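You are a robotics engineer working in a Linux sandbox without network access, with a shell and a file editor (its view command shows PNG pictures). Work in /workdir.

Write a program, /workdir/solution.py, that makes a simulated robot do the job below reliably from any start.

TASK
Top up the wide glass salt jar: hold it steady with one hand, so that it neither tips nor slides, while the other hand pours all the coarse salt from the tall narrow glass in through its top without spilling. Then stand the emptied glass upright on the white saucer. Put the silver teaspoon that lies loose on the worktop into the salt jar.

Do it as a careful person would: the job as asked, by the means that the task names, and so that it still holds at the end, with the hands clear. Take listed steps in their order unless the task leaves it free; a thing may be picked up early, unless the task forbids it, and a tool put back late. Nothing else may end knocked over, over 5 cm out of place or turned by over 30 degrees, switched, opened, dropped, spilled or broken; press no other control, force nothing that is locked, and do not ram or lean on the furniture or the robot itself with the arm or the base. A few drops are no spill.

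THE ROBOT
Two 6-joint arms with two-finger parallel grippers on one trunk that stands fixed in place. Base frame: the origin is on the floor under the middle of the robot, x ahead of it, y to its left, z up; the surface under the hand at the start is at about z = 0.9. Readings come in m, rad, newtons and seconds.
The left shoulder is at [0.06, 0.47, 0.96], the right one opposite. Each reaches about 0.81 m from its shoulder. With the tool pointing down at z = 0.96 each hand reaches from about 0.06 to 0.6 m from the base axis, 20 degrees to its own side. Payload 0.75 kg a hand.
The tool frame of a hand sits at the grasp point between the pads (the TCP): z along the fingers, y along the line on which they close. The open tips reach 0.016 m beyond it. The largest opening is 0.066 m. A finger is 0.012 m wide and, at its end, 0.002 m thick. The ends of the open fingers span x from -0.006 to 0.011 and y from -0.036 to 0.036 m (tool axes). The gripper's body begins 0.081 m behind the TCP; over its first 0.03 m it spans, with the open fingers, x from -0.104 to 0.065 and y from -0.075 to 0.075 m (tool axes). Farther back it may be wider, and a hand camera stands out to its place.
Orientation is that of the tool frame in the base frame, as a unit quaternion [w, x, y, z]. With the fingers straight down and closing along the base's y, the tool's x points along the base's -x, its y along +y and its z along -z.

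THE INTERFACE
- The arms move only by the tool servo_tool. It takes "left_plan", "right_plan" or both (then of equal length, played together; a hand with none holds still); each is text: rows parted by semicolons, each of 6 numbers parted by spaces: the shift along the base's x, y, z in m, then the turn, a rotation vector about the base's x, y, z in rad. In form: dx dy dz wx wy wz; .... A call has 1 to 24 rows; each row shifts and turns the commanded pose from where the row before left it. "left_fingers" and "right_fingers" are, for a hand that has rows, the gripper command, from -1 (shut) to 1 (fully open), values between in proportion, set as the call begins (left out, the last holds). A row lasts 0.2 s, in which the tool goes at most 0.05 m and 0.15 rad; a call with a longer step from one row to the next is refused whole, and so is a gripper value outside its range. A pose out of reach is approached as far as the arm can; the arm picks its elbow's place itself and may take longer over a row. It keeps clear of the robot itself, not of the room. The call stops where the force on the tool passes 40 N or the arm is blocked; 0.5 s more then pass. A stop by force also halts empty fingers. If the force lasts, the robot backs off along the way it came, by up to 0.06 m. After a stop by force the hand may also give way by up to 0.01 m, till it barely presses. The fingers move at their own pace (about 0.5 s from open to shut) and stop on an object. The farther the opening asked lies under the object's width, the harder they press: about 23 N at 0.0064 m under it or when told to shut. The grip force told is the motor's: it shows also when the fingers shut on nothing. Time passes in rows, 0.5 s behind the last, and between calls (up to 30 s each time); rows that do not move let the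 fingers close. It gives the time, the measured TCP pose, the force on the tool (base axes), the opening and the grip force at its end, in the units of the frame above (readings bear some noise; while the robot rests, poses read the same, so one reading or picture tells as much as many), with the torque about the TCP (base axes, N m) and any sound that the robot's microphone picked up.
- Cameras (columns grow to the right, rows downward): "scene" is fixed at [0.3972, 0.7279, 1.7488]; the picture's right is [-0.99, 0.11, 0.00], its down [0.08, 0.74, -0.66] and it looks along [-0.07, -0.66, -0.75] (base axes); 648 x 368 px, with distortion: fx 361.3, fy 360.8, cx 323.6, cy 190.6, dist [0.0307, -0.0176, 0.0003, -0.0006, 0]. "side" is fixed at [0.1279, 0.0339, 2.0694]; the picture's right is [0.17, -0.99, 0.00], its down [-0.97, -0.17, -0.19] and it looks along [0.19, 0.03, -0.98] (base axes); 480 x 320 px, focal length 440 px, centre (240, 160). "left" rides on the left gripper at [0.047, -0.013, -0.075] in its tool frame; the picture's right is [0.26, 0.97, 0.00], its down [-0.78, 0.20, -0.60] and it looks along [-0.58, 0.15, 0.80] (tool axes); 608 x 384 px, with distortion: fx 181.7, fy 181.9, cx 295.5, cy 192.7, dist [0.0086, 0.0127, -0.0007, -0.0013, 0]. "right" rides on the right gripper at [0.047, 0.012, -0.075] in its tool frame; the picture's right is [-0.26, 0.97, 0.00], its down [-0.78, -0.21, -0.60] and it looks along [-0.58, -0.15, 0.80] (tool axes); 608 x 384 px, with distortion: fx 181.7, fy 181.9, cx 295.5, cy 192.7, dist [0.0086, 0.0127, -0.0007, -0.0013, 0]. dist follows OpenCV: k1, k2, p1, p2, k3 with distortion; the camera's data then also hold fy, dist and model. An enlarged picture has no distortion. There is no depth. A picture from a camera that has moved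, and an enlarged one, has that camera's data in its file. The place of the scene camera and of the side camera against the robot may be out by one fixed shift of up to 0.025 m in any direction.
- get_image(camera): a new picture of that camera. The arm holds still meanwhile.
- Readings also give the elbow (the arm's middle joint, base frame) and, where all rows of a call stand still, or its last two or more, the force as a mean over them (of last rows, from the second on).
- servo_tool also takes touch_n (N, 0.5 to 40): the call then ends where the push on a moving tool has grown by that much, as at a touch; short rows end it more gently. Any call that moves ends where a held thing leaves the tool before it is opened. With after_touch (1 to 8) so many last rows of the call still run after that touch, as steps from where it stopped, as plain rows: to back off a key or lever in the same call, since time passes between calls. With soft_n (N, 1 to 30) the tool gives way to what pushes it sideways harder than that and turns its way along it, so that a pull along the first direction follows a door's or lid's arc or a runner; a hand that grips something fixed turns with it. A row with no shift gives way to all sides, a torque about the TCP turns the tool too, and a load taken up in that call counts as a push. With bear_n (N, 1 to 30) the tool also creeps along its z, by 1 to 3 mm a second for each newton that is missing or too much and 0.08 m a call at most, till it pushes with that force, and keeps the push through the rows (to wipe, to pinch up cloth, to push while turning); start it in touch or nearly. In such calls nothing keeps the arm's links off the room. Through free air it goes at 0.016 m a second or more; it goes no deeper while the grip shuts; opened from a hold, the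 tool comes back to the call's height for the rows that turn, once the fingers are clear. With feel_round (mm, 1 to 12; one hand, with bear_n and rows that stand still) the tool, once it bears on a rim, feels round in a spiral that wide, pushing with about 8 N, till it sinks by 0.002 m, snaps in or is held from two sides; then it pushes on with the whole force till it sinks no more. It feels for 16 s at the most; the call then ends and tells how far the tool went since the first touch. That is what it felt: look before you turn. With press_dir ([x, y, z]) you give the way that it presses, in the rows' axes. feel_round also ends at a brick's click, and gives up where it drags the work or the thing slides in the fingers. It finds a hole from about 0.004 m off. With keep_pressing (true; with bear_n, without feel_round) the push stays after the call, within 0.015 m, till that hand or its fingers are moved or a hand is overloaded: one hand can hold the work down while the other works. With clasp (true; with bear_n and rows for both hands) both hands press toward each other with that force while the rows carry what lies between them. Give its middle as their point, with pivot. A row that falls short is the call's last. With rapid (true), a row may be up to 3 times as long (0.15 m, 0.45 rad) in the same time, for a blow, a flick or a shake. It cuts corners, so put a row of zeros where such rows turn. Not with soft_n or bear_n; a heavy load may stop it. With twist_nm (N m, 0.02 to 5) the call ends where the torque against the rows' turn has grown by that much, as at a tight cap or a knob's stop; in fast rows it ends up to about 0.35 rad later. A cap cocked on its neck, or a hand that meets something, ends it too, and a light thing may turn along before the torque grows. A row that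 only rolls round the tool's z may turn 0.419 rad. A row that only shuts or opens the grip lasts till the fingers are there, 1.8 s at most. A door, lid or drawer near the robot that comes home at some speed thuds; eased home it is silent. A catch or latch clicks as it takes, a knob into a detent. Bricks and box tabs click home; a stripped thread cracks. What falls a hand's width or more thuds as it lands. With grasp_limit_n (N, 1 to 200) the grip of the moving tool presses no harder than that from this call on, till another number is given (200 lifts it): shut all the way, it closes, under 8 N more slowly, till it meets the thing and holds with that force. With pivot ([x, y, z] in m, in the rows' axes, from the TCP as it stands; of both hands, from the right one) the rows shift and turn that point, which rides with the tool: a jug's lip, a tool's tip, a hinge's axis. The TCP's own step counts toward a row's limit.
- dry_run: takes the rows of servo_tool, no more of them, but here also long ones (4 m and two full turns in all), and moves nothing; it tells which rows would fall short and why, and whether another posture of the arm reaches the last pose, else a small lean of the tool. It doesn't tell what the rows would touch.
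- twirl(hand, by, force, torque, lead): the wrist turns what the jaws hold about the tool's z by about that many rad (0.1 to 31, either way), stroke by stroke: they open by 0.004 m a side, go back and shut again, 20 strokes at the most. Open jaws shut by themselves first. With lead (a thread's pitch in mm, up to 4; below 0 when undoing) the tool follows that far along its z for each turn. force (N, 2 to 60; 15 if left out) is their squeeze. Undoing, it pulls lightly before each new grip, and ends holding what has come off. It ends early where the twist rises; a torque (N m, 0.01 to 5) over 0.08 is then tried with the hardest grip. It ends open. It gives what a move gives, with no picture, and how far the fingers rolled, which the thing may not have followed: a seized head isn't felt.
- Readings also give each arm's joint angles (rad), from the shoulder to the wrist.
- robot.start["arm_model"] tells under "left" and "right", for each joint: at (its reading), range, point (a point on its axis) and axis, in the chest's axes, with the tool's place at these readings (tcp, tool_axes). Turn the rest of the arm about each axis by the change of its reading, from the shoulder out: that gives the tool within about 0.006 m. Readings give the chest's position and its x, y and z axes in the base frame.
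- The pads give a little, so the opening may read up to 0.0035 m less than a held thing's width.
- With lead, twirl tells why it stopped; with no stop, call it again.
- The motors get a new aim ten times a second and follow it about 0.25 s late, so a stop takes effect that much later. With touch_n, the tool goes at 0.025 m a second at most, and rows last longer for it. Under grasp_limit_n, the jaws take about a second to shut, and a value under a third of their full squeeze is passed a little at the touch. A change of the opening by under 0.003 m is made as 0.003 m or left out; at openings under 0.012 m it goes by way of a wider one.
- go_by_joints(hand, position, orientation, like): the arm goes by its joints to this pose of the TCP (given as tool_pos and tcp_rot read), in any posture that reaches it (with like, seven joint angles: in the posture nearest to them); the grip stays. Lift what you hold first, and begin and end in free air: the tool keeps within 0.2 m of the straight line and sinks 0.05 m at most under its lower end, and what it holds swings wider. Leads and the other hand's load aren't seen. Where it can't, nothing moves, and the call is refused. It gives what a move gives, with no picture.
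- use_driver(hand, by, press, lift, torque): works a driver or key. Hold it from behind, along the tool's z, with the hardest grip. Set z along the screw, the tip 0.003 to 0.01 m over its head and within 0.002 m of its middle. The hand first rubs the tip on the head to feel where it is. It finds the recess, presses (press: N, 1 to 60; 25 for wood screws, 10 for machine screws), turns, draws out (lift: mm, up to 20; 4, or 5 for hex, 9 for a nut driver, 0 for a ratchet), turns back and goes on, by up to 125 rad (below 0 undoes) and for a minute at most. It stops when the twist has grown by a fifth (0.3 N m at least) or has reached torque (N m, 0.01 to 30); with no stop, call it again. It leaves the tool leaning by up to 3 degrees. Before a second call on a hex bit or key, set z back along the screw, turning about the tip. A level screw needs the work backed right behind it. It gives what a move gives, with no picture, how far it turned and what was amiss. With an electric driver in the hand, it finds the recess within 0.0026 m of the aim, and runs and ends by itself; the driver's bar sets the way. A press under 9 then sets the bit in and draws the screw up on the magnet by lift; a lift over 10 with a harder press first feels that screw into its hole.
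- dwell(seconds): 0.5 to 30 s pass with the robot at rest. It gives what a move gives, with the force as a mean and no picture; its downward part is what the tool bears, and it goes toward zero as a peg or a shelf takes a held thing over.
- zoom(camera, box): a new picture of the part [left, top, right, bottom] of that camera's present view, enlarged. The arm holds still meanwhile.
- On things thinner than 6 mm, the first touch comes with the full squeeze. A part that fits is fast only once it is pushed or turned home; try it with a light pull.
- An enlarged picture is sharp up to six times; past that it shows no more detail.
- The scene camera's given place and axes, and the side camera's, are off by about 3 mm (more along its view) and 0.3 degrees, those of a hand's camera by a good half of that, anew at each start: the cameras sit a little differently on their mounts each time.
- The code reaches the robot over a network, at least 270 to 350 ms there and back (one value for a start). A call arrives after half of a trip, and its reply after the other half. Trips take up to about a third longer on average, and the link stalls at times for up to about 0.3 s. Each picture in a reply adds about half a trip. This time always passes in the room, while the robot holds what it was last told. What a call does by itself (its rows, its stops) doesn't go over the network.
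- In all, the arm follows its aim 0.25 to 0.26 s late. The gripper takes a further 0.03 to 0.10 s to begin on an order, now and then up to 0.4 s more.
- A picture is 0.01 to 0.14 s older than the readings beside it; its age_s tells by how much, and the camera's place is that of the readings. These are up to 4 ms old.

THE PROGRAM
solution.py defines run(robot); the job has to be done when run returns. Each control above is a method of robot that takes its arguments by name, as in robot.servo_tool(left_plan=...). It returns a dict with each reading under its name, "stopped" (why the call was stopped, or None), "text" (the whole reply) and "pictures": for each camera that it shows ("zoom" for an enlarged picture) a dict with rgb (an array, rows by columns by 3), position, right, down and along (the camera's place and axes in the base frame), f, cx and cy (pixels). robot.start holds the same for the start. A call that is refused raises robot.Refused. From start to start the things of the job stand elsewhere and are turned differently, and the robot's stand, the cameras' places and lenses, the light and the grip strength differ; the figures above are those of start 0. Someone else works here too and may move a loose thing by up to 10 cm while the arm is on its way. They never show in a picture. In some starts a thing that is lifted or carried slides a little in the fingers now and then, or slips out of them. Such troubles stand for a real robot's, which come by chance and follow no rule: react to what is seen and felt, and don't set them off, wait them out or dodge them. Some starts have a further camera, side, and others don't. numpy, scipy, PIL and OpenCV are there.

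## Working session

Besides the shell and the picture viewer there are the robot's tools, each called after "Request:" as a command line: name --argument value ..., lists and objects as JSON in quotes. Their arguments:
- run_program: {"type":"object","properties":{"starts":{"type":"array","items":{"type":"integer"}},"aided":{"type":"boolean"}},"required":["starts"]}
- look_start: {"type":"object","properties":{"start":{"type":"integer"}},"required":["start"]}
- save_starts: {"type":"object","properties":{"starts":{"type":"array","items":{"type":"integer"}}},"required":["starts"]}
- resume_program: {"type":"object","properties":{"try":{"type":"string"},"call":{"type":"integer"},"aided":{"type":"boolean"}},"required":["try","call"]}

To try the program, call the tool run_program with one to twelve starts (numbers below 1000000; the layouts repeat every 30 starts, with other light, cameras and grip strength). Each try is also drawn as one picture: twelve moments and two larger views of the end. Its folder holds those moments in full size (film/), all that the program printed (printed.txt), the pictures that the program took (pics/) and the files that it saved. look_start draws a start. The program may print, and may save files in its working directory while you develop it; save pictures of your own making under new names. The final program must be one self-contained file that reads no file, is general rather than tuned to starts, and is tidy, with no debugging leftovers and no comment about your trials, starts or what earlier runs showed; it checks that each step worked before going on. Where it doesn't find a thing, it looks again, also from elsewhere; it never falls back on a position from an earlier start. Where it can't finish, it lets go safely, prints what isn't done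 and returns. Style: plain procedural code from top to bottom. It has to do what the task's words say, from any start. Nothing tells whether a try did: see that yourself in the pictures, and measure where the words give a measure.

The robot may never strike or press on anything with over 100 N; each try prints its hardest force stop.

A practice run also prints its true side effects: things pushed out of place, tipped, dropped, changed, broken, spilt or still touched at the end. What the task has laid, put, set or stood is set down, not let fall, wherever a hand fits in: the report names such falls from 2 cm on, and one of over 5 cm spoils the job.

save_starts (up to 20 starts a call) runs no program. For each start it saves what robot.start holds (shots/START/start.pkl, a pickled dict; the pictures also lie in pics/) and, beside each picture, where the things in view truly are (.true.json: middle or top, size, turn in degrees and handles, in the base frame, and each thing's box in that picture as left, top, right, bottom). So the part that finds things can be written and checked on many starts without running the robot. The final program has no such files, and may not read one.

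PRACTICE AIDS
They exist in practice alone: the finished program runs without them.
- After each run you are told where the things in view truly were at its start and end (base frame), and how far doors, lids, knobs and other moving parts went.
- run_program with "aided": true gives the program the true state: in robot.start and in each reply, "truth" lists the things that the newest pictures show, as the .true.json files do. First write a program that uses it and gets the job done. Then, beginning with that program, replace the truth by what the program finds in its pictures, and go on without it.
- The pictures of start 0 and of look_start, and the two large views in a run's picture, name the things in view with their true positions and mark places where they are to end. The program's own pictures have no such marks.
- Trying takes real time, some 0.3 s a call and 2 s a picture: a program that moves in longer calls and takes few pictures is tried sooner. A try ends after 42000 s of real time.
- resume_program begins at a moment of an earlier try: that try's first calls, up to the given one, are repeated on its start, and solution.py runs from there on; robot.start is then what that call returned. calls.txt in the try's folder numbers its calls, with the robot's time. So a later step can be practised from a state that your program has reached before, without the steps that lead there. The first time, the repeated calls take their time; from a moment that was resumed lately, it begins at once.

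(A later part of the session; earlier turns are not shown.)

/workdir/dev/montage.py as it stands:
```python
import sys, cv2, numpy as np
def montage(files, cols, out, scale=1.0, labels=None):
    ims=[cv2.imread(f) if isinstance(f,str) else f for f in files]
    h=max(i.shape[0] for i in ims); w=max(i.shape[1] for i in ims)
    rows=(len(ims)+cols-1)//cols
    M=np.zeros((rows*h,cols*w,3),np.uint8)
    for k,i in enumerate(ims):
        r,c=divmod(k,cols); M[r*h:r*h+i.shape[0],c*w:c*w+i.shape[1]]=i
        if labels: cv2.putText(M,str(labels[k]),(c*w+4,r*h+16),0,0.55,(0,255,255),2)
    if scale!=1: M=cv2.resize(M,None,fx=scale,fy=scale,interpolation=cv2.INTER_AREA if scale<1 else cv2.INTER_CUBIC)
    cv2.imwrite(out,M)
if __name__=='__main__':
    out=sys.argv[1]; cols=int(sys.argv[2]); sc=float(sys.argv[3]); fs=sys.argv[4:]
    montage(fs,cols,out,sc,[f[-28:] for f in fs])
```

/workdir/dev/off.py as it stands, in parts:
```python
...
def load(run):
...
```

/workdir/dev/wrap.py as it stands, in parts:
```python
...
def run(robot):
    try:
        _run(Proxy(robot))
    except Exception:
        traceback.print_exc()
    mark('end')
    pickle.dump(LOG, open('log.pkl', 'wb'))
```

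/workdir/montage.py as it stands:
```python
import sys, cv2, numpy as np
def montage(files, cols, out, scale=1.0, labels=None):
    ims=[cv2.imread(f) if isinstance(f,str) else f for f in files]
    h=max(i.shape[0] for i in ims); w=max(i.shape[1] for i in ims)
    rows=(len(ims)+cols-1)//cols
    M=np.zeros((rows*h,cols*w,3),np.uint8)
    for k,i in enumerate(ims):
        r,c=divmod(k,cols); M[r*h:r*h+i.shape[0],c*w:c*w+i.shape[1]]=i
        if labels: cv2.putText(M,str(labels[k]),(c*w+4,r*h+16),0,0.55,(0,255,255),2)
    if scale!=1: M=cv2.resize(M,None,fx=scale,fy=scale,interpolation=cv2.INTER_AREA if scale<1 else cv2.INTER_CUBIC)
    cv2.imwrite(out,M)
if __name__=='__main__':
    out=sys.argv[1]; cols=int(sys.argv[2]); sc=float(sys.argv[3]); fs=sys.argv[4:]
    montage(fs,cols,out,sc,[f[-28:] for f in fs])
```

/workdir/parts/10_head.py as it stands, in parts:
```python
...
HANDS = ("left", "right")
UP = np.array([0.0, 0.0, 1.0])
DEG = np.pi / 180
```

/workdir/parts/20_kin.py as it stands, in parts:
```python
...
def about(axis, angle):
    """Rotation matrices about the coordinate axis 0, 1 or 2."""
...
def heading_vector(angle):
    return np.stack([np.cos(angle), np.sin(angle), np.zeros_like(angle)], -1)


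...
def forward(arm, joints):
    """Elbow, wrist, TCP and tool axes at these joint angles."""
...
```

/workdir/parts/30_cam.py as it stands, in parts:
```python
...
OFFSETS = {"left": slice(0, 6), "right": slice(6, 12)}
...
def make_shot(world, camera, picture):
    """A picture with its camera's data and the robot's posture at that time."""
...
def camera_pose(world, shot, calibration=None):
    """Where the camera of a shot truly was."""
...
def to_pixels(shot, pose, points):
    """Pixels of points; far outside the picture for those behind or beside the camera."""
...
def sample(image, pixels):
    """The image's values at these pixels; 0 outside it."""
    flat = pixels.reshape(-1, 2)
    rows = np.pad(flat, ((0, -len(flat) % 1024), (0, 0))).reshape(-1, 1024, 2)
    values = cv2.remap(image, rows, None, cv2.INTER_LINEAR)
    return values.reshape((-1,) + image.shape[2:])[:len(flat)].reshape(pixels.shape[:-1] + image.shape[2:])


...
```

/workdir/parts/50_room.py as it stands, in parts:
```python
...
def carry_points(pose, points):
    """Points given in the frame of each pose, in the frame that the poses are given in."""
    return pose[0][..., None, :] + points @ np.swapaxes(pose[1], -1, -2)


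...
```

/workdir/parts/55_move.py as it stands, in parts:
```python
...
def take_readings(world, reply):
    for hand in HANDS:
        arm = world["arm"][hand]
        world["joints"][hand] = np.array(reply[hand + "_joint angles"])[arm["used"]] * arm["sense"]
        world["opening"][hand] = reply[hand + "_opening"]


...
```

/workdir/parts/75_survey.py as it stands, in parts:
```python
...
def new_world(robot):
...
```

```bash
cd /workdir && head -20 runs/006_start1/printed.txt; cat > dev/marks.py <<'E'
import pickle,sys
L=pickle.load(open(sys.argv[1]+'/log.pkl','rb'))
out=[]
for i,e in enumerate(L):
    if e[0]=='mark': out.append('\n[%d] %s:'%(i,e[1]['text']))
    elif e[2].get('pictures') and i: out.append(' %d%s%s'%(i,e[1].get('camera','')[:2],'z' if e[0]=='zoom' else ''))
print(''.join(out))
E
python3 dev/marks.py runs/006_start1
```

```text
[-2.05  0.24 -0.3   3.9  -1.88 -0.77 -0.36 -0.14 -0.06 -0.74  1.32 -2.39]
[-2.6  0.7  3.8  2.7 -1.1 -0.   0.3  1.3 -1.5  1.3 -1.8 -0.3]
plan 3.2229436519667103 -37.5 [ 0.52359878 -1.          0.20943951  0.        ]
travel True
pre err [-0.2 -1.2 -0.6] [-0.7  0.1 -0.2] t 85.8
in err [-0.5  0.7  0.3] [-0.1 -0.1  0. ] t 89.6
in err [0. 0. 0.] [-0.   0.1 -0.1] t 92.1
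opening 0.0549
{'jar': ([0.335, 0.172, 0.959], 0), 'glass': ([0.509, -0.251, 0.963], 0), 'saucer': ([0.298, -0.284, 0.907], 0), 'spoon': ([0.385, 0.362, 0.904], 0)}
travel True
prehold err [-1.   1.2 -2.8] [0.9 0.7 0. ] t 107.0
hold err [-1.3  0.2  0.4] [ 0.1 -0.2  0.1] t 115.0
opening 0.0099
{'jar': ([0.329, 0.173, 0.959], 0), 'glass': ([0.51, -0.251, 0.963], 0), 'saucer': ([0.298, -0.284, 0.907], 0), 'spoon': ([0.385, 0.362, 0.904], 0)}
carry True
pour 2 err [ 2.   0.1 -8.8] [-0.7  0.4  0. ] t 134.5
pour 4 err [-1.7 -0.7  5.6] [0.5 0.3 0.4] t 142.4
pour 5 err [-0.6  1.4  0.3] [-0.2  0.3  0.3] t 149.2
pour 6 err [ 0.6 -1.   0. ] [-0.2  0.1 -0.1] t 155.8
pour 7 err [ 0.1  0.1 -0.4] [-0.   0.5 -0.2] t 162.5
 3scz 4scz 5scz 6siz 7siz 8siz 10le 12le 14le 16le 18le 21ri 23ri 25ri 27ri 29ri 30si
[32] pre glass: 33ri 34scz 35siz 36si
[38] at glass: 39ri
[41] at glass: 42ri
[44] gripped: 45ri 46scz 47siz 48si
[52] pre hold: 53le 54scz 55siz
[60] at hold: 61le
[63] held: 64le 65scz 66siz 67si
[70] lifted: 71ri
[75] pour 2: 76ri 77le 78scz 79siz
[82] pour 4: 83ri 84le 85scz 86siz
[89] pour 5: 90ri 91le 92scz 93siz
[96] pour 6: 97ri 98le 99scz 100siz
[103] pour 7: 104ri 105le 106scz 107siz
[110] pour 8: 111ri 112le 113scz 114siz
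[118] over saucer: 119ri 120scz 121siz 124si 127si 129si 131si 134si 135si
[136] placed: 137ri 138scz 139siz
[144] released: 145le 146scz 147siz
[150] over spoon: 151le 152scz 153siz 154si
[160] at spoon: 161le
[167] at spoon: 168le
[170] spoon gripped: 171le 172scz 173siz 175si
[176] spoon lifted: 177le 181si
[182] into 0.13: 183le 184scz 185siz 187si
[188] into 0.09: 189le 190scz 191siz 194si
[195] into 0.07: 196le 197scz 198siz 201si
[202] into 0.05: 203le 204scz 205siz 207si
[208] into 0.03: 209le 210scz 211siz 213si
[214] into 0.01: 215le 216scz 217siz 219si
[221] done: 222le 223scz 224siz
[225] end:
```

View /workdir/runs/006_start1/film.png

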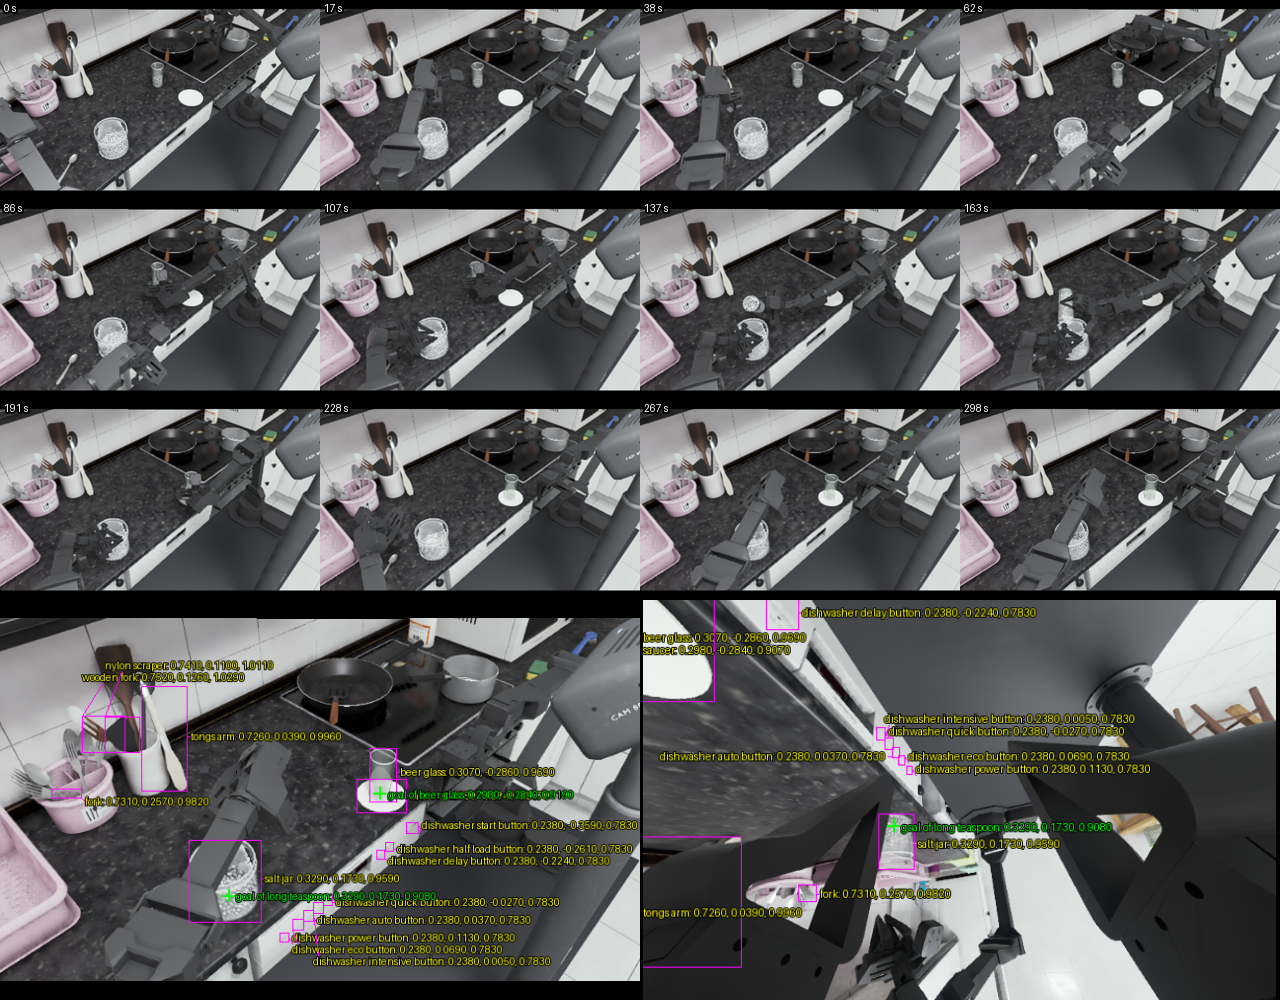

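```bash
cd /workdir && cat > dev/off.py <<'E'
import pickle, sys, glob, time
sys.path.insert(0,'/workdir')
src=''.join(open(f).read() for f in sorted(glob.glob('/workdir/parts/*.py')))
open('/tmp/parts_all.py','w').write(src)
exec(compile(src,'/tmp/parts_all.py','exec'))
from montage import montage
np.set_printoptions(precision=2,suppress=True,linewidth=200)
NAMES={'salt jar':'jar','beer glass':'glass','saucer':'saucer','long teaspoon':'spoon'}
class R_: pass
def load(run):
    if not run.startswith('/'): run='/workdir/runs/'+run.split('/')[-1]
    L=pickle.load(open(run+'/log.pkl','rb'))
    r0=R_(); r0.start=L[0][2]
    world=new_world(r0)
    shots={}; T={}
    for i,e in enumerate(L):
        n,k,r=e[:3]
        if 'time' in r: take_readings(world,r)
        T={**T,**{NAMES[t['name']]:t for t in r.get('truth',[]) if t['name'] in NAMES}}
        for c,p in r.get('pictures',{}).items():
            s=make_shot(world,k.get('camera',c),p); s['zoomed']=c=='zoom'; s['truth']=T; s['snap']=e[3]; s['index']=i
            shots[i if i else c]=s
    if 'calibration' in L[-1][3]: world['calibration']=L[-1][3]['calibration']
    return L,world,shots
def ring(c,r,z,n=48):
    return np.r_[c[:2],0]+r*heading_vector(np.arange(n)*2*np.pi/n)+z*UP
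def dots(im,shot,pose,P,col,sc):
    for u in to_pixels(shot,pose,np.asarray(P)):
        if u[0]>-100: cv2.circle(im,tuple(np.rint(((u+0.5)*sc-0.5)*16).astype(int)),12,col,-1,cv2.LINE_AA,4)
def canvas(shot,sc=1,gam=0.7):
    im=np.ascontiguousarray((255*(shot['rgb'][...,::-1]/255.)**gam).astype(np.uint8))
    return cv2.resize(im,None,fx=sc,fy=sc,interpolation=cv2.INTER_CUBIC)
def overlay(world,shot,sc=1,gam=0.7):
    im=canvas(shot,sc,gam); pose=camera_pose(world,shot)
    for k,t in shot['truth'].items():
        c=np.array(t['centre'])
        if k=='jar': P=np.vstack([ring(c,0.061,c[2]+0.06),ring(c,0.063,c[2]-0.059)])
        if k=='glass': P=np.vstack([ring(c,0.031,c[2]+0.0625,24),ring(c,0.026,c[2]-0.0625,24)])
        if k=='saucer': P=ring(c,0.062,c[2]+0.007)
        if k=='spoon': P=c+np.linspace(-0.0675,0.0675,10)[:,None]*heading_vector(np.array(t['yaw']*DEG))
        dots(im,shot,pose,P,(0,0,255),sc)
    for h in HANDS:
        _,_,p,R=forward(world['arm'][h],shot['joints'][h]+world['calibration'][OFFSETS[h]]); g=shot['opening'][h]/2+0.001
        dots(im,shot,pose,carry_points((p,R),np.array([[x,s*g,0.016] for x in (-0.004,0.007) for s in (-1,1)])),(0,255,0),sc)
    return im
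E
cat > dev/ov.py <<'E'
from off import *
L,world,shots=load(sys.argv[1]); cols=int(sys.argv[2]); sc=float(sys.argv[3]); idx=[int(a) for a in sys.argv[4:]]
montage([overlay(world,shots[i],sc) for i in idx],cols,'/workdir/v/m1.png',1,idx)
E
cd dev && python3 ov.py 006_start1 2 1.5 33 39 42 45 53 61
```

```text
(no output)
```

View /workdir/v/m1.png

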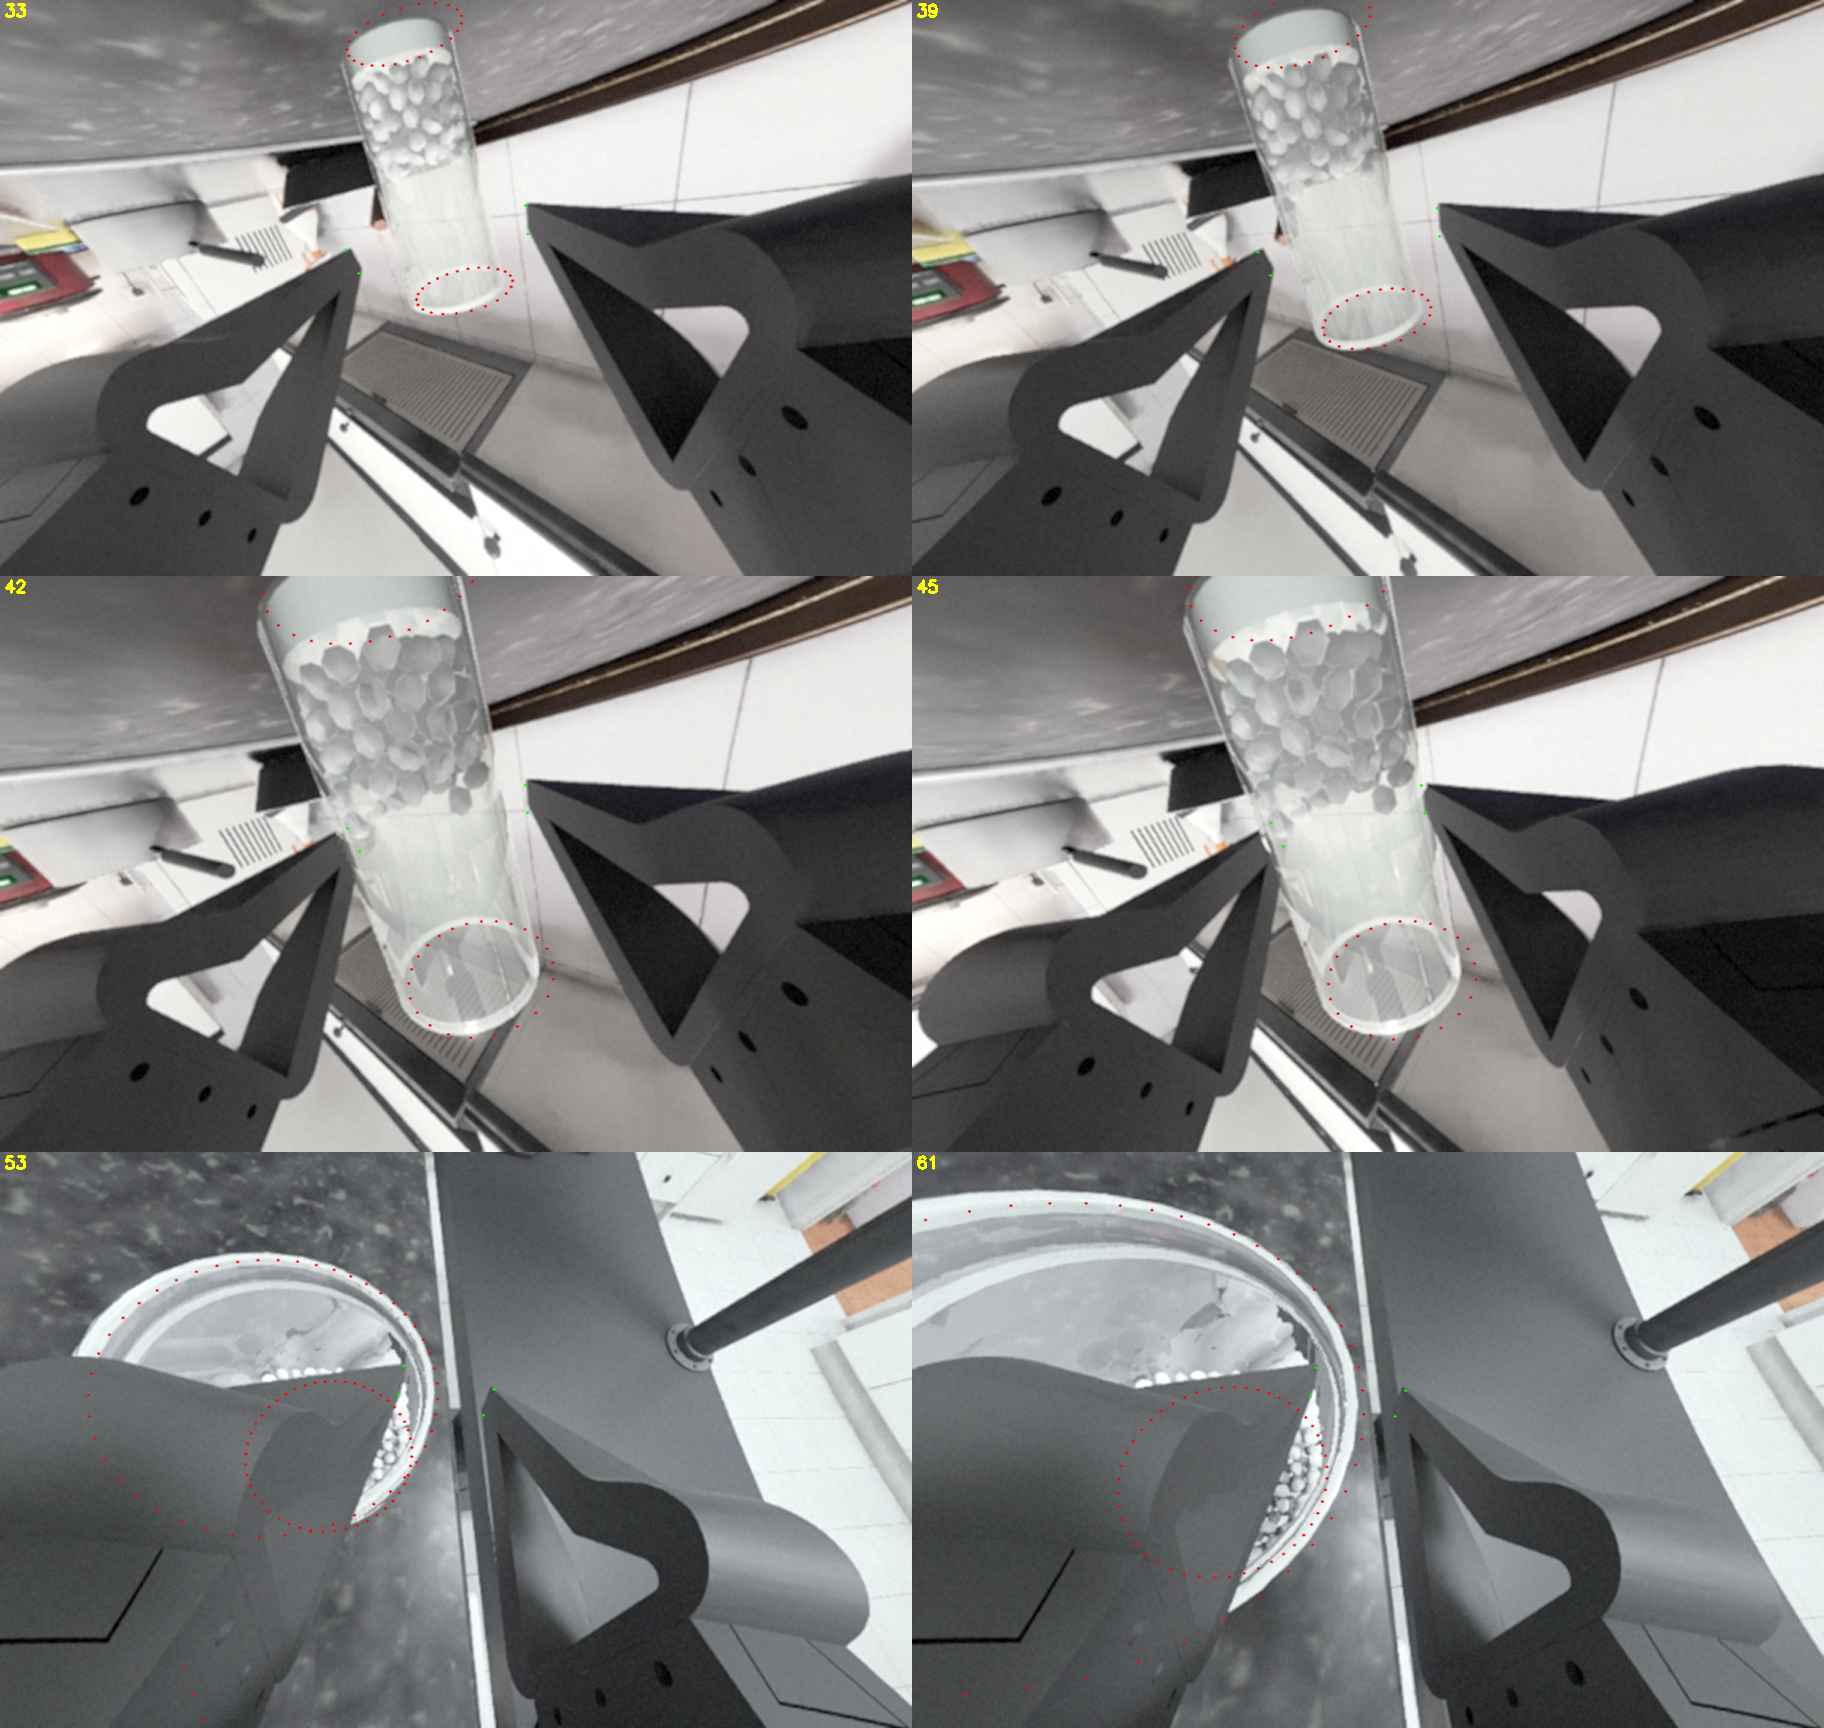

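```bash
cd /workdir/dev && cat > mo.py <<'E'
from off import *
L,world,shots=load(sys.argv[1]); cols=int(sys.argv[2]); sc=float(sys.argv[3]); idx=[int(a) for a in sys.argv[4:]]
montage([canvas(shots[i],sc,0.8) for i in idx],cols,'/workdir/v/m1.png',1,idx)
E
python3 mo.py 006_start1 3 0.9 76 78 79 90 92 93 97 99 100 104 106 107 111 113 114
```

```text
(no output)
```

View /workdir/v/m1.png

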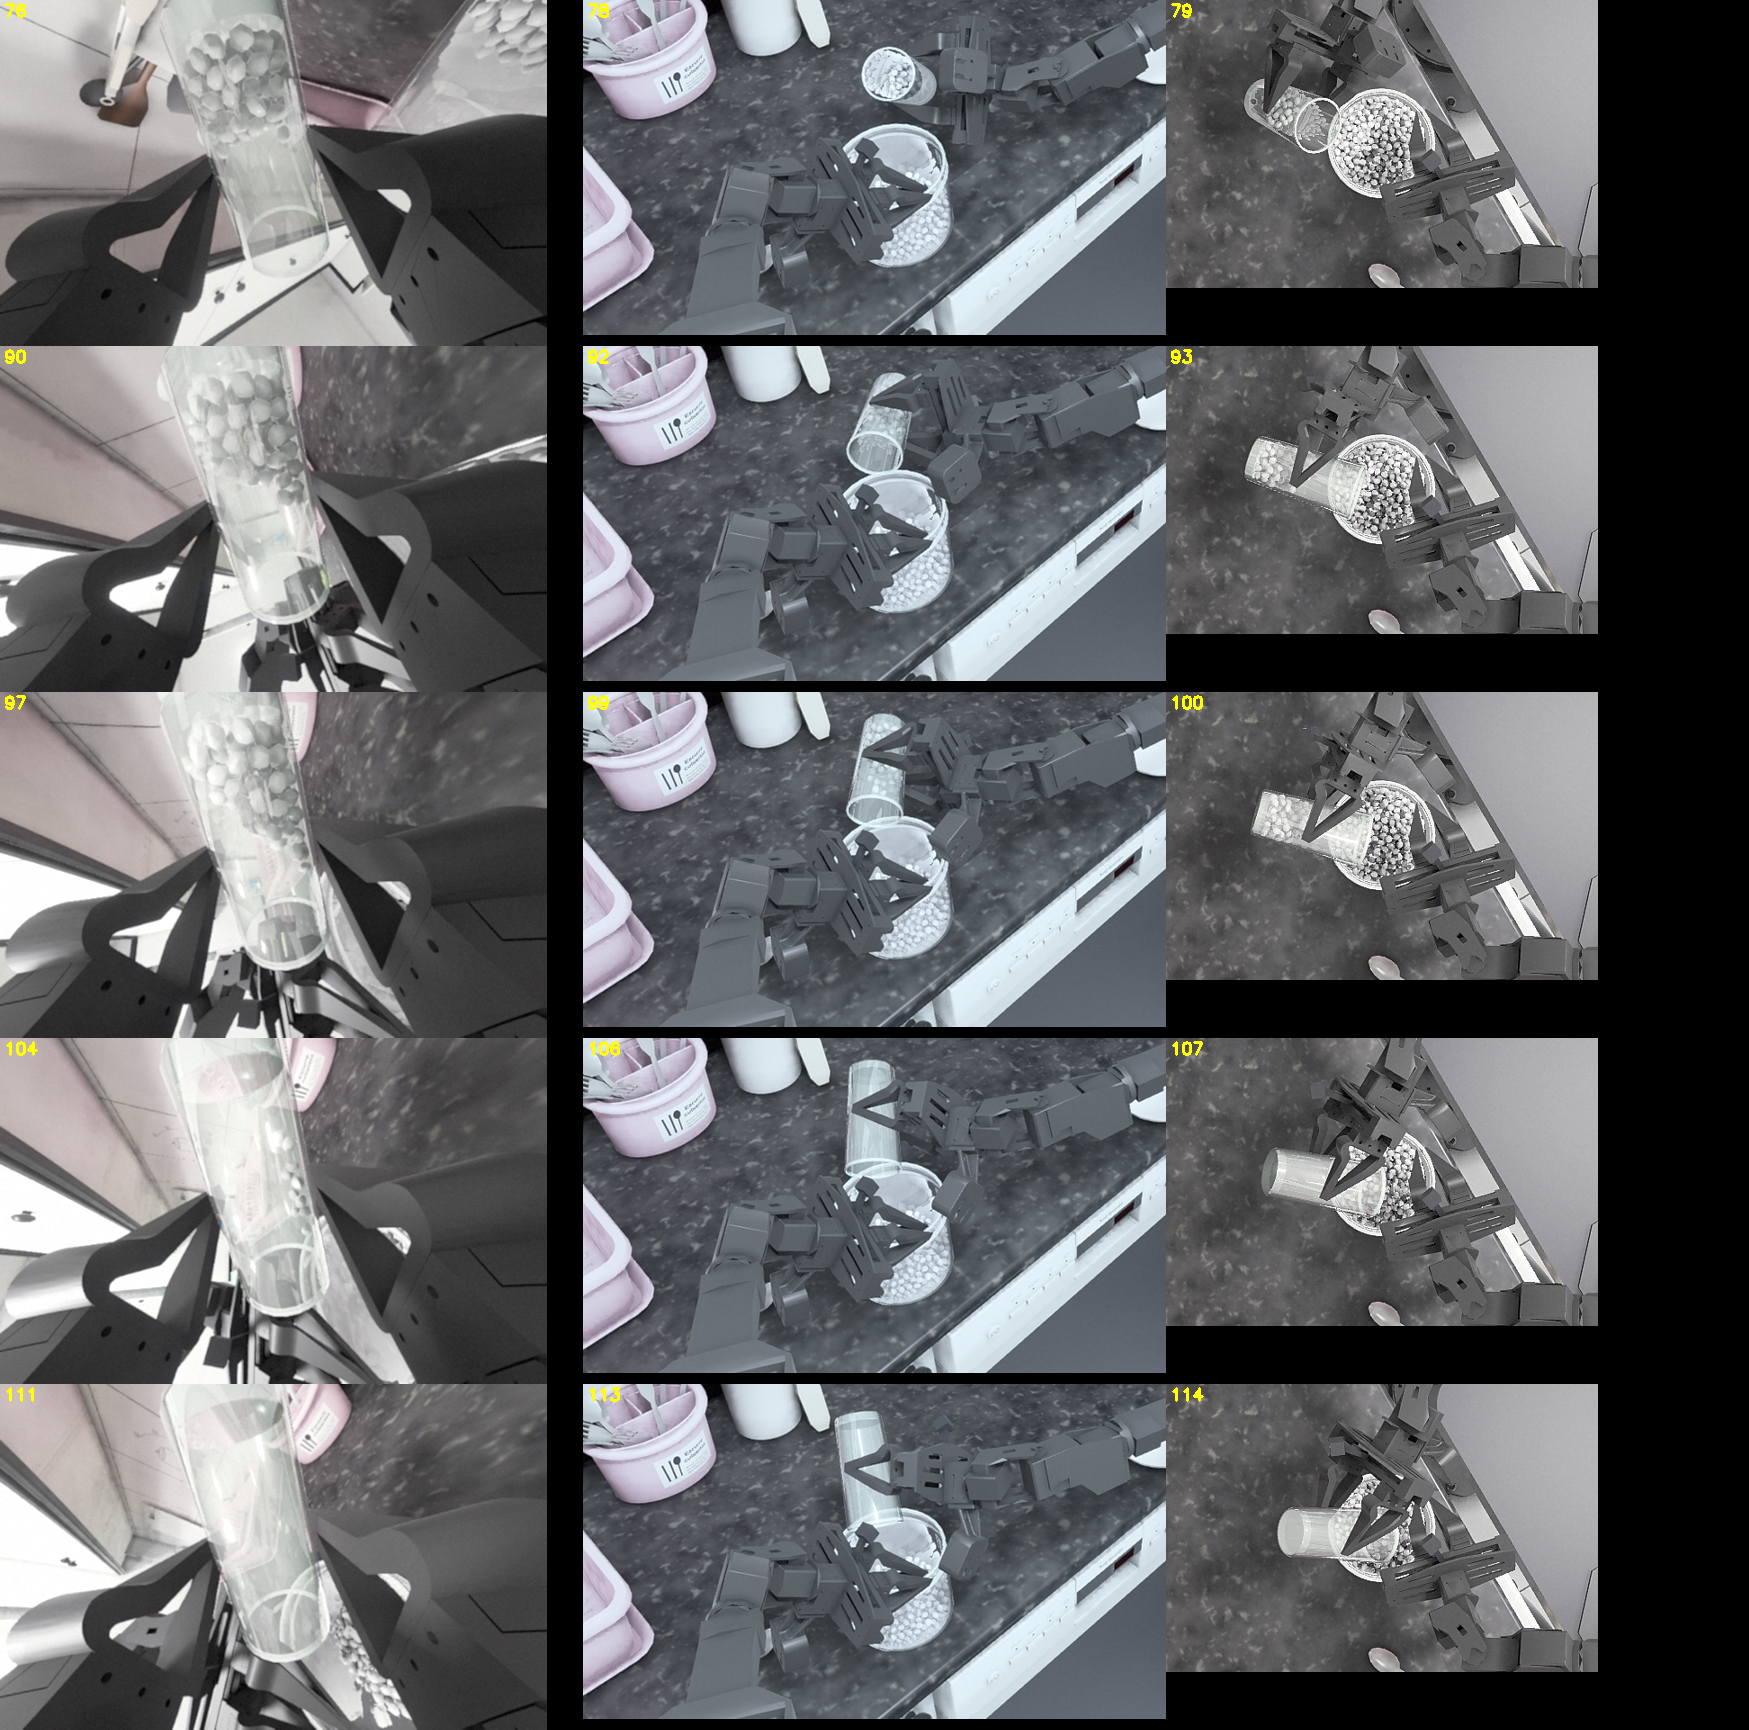

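```bash
cd /workdir/dev && python3 ov.py 006_start1 3 1.0 151 152 153 161 168 171 172 173 177 145 146 147; python3 - <<'E'
import pickle
L=pickle.load(open('/workdir/runs/006_start1/log.pkl','rb'))
for i in list(range(155,171)):
    n,k,r,s=L[i]
    if 'time' in r: print(i,r['time'],r['left_tool_pos'],r['left_contact_force'],r['left_opening'],len(k.get('left_plan','').split(';')))
print(L[169][2]['text'])
E
```

```text
155 236.3 [0.3538, 0.402, 0.933] [2.0, 1.3, 7.6] 0.0298 7
156 237.8 [0.3572, 0.4017, 0.9348] [-12.4, 2.7, -3.6] 0.0298 3
157 239.2 [0.3551, 0.4024, 0.9323] [1.1, -0.5, 5.3] 0.0298 3
158 240.7 [0.3567, 0.402, 0.9336] [-10.0, 1.8, -4.8] 0.0298 3
159 242.2 [0.356, 0.403, 0.9325] [6.9, 0.4, 1.7] 0.0298 3
162 244.5 [0.3565, 0.403, 0.9202] [0.4, 1.7, 19.1] 0.0301 4
163 246.0 [0.3566, 0.4032, 0.9201] [-1.5, 5.5, 25.8] 0.0304 3
164 247.5 [0.3567, 0.4034, 0.92] [-5.3, 8.6, 34.3] 0.0304 3
165 249.0 [0.356, 0.403, 0.9202] [-19.6, 7.3, 14.1] 0.0295 3
166 250.4 [0.3566, 0.4032, 0.9202] [-19.0, 8.6, 31.1] 0.0301 3
169 252.1 [0.357, 0.401, 0.9186] [0.7, -3.0, 0.2] 0.0161 1
time: 252.1
left_tool_pos: [0.357, 0.401, 0.9186]
left_tcp_rot: [0.163, 0.501, 0.85, -0.007]
left_contact_force: [0.7, -3.0, 0.2]
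left_mean force: [-17.36, 7.85, 29.85]
left_ft_torque: [-0.06, -0.32, 0.09]
left_opening: 0.0161
left_finger_force: 0.1
left_joint angles: [0.14, -0.229, 0.0, 2.353, 0.204, 0.728, -1.058]
left_elbow: [0.05, 0.4709, 1.266]
right_tool_pos: [0.0631, -0.2071, 1.0714]
right_tcp_rot: [0.16, -0.661, 0.713, 0.174]
right_contact_force: [0.1, -1.6, -0.8]
right_mean force: [-0.62, 4.04, 0.07]
right_ft_torque: [-0.07, 0.07, 0.02]
right_opening: 0.066
right_finger_force: 0.1
right_joint angles: [1.548, -0.63, 0.0, 2.164, 0.014, 1.131, 0.049]
right_elbow: [0.057, -0.599, 1.237]
left joints allow a turn about the tool's z of: [1.92, -4.014]
chest position: [-0.0001, -0.0001, 0.9601]
chest axes: [[1.0, -0.0001, 0.0], [0.0001, 1.0, 0.0], [0.0, 0.0, 1.0]]
stops so far: 1, the hardest at 71 N
stopped in row 1 (left hand): the force on the tool passed its limit at 71 N (the readings are from after the stop); the commanded pose is now the measured one
```

View /workdir/v/m1.png

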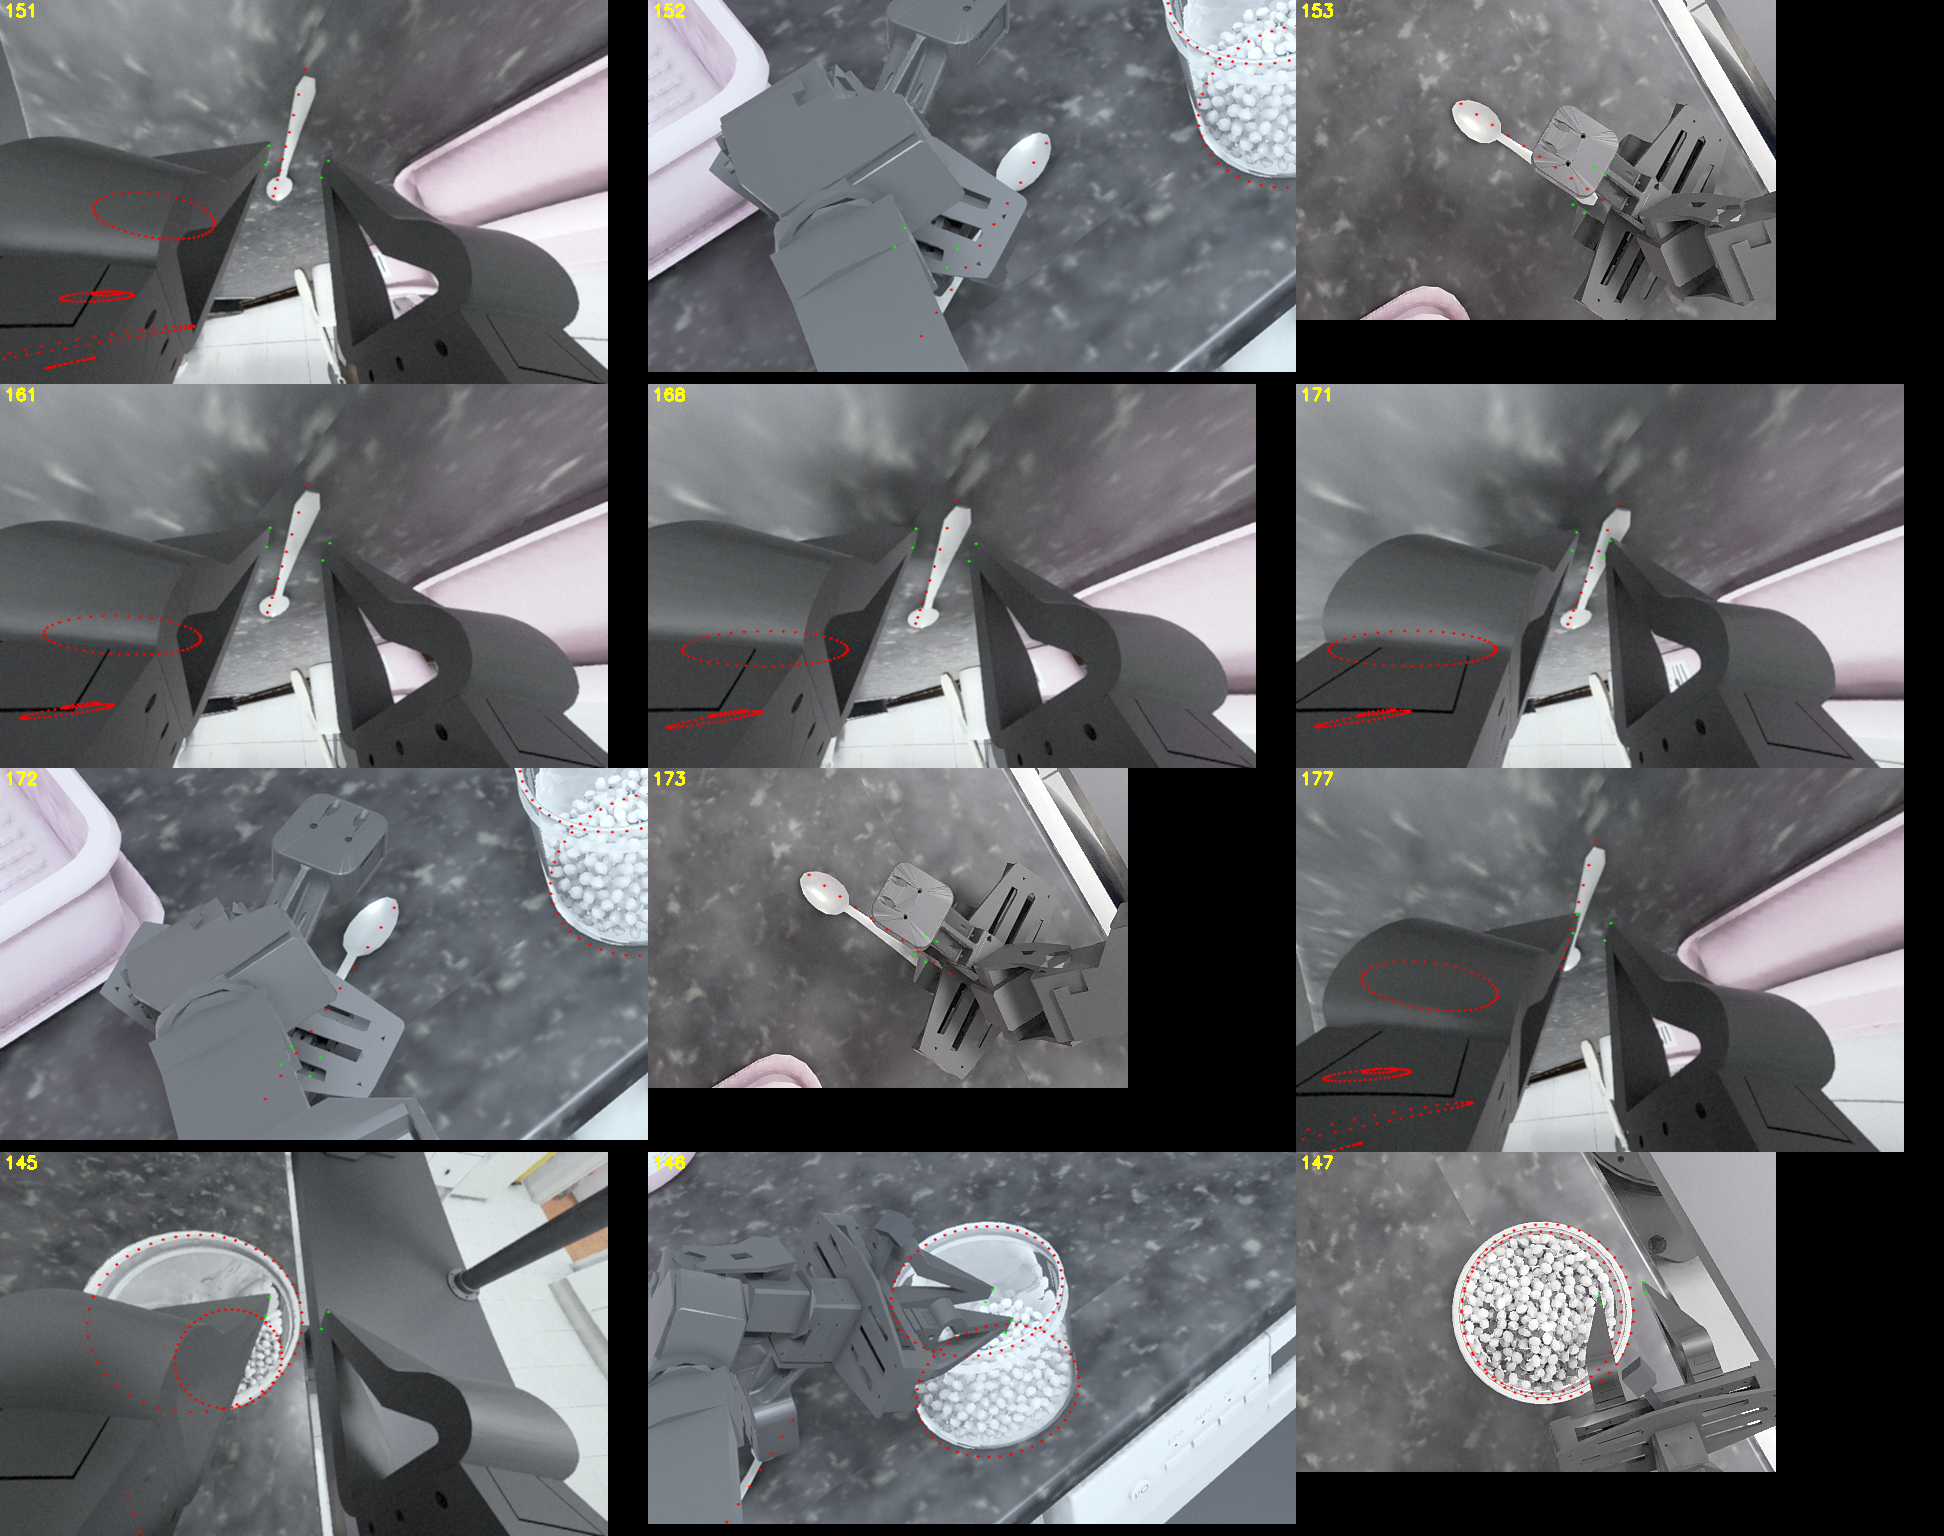

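```bash
cd /workdir/dev && cat > t9.py <<'E'
from off import *
L,world,shots=load('006_start1')
t=shots[33]['truth']['spoon']; c=np.array(t['centre']); R=about(2,t['yaw']*DEG)
g=np.stack(np.meshgrid(np.arange(-0.085,0.085,0.0002),np.arange(0.025,-0.025,-0.0002)),-1)
P=c+g@R[:,:2].T
ims=[]
for i in (8,153,5,151,161,18):
    s=shots[i]; im=sample(s['rgb'],to_pixels(s,camera_pose(world,s),P))[...,::-1].copy()
    for x in range(25,850,50): cv2.line(im,(x,0),(x,12),(0,0,255))
    for y in range(25,250,50): cv2.line(im,(0,y),(12,y),(0,0,255))
    ims.append(im)
montage(ims,2,'/workdir/v/m1.png',1,[8,153,5,151,161,18])
montage([canvas(shots[i],1,0.8) for i in (3,4,5,6,7,8,10,12,14,16,18,21,23,25,27,29)],4,'/workdir/v/m2.png',0.75,[3,4,5,6,7,8,10,12,14,16,18,21,23,25,27,29])
E
python3 t9.py
```

```text
(no output)
```

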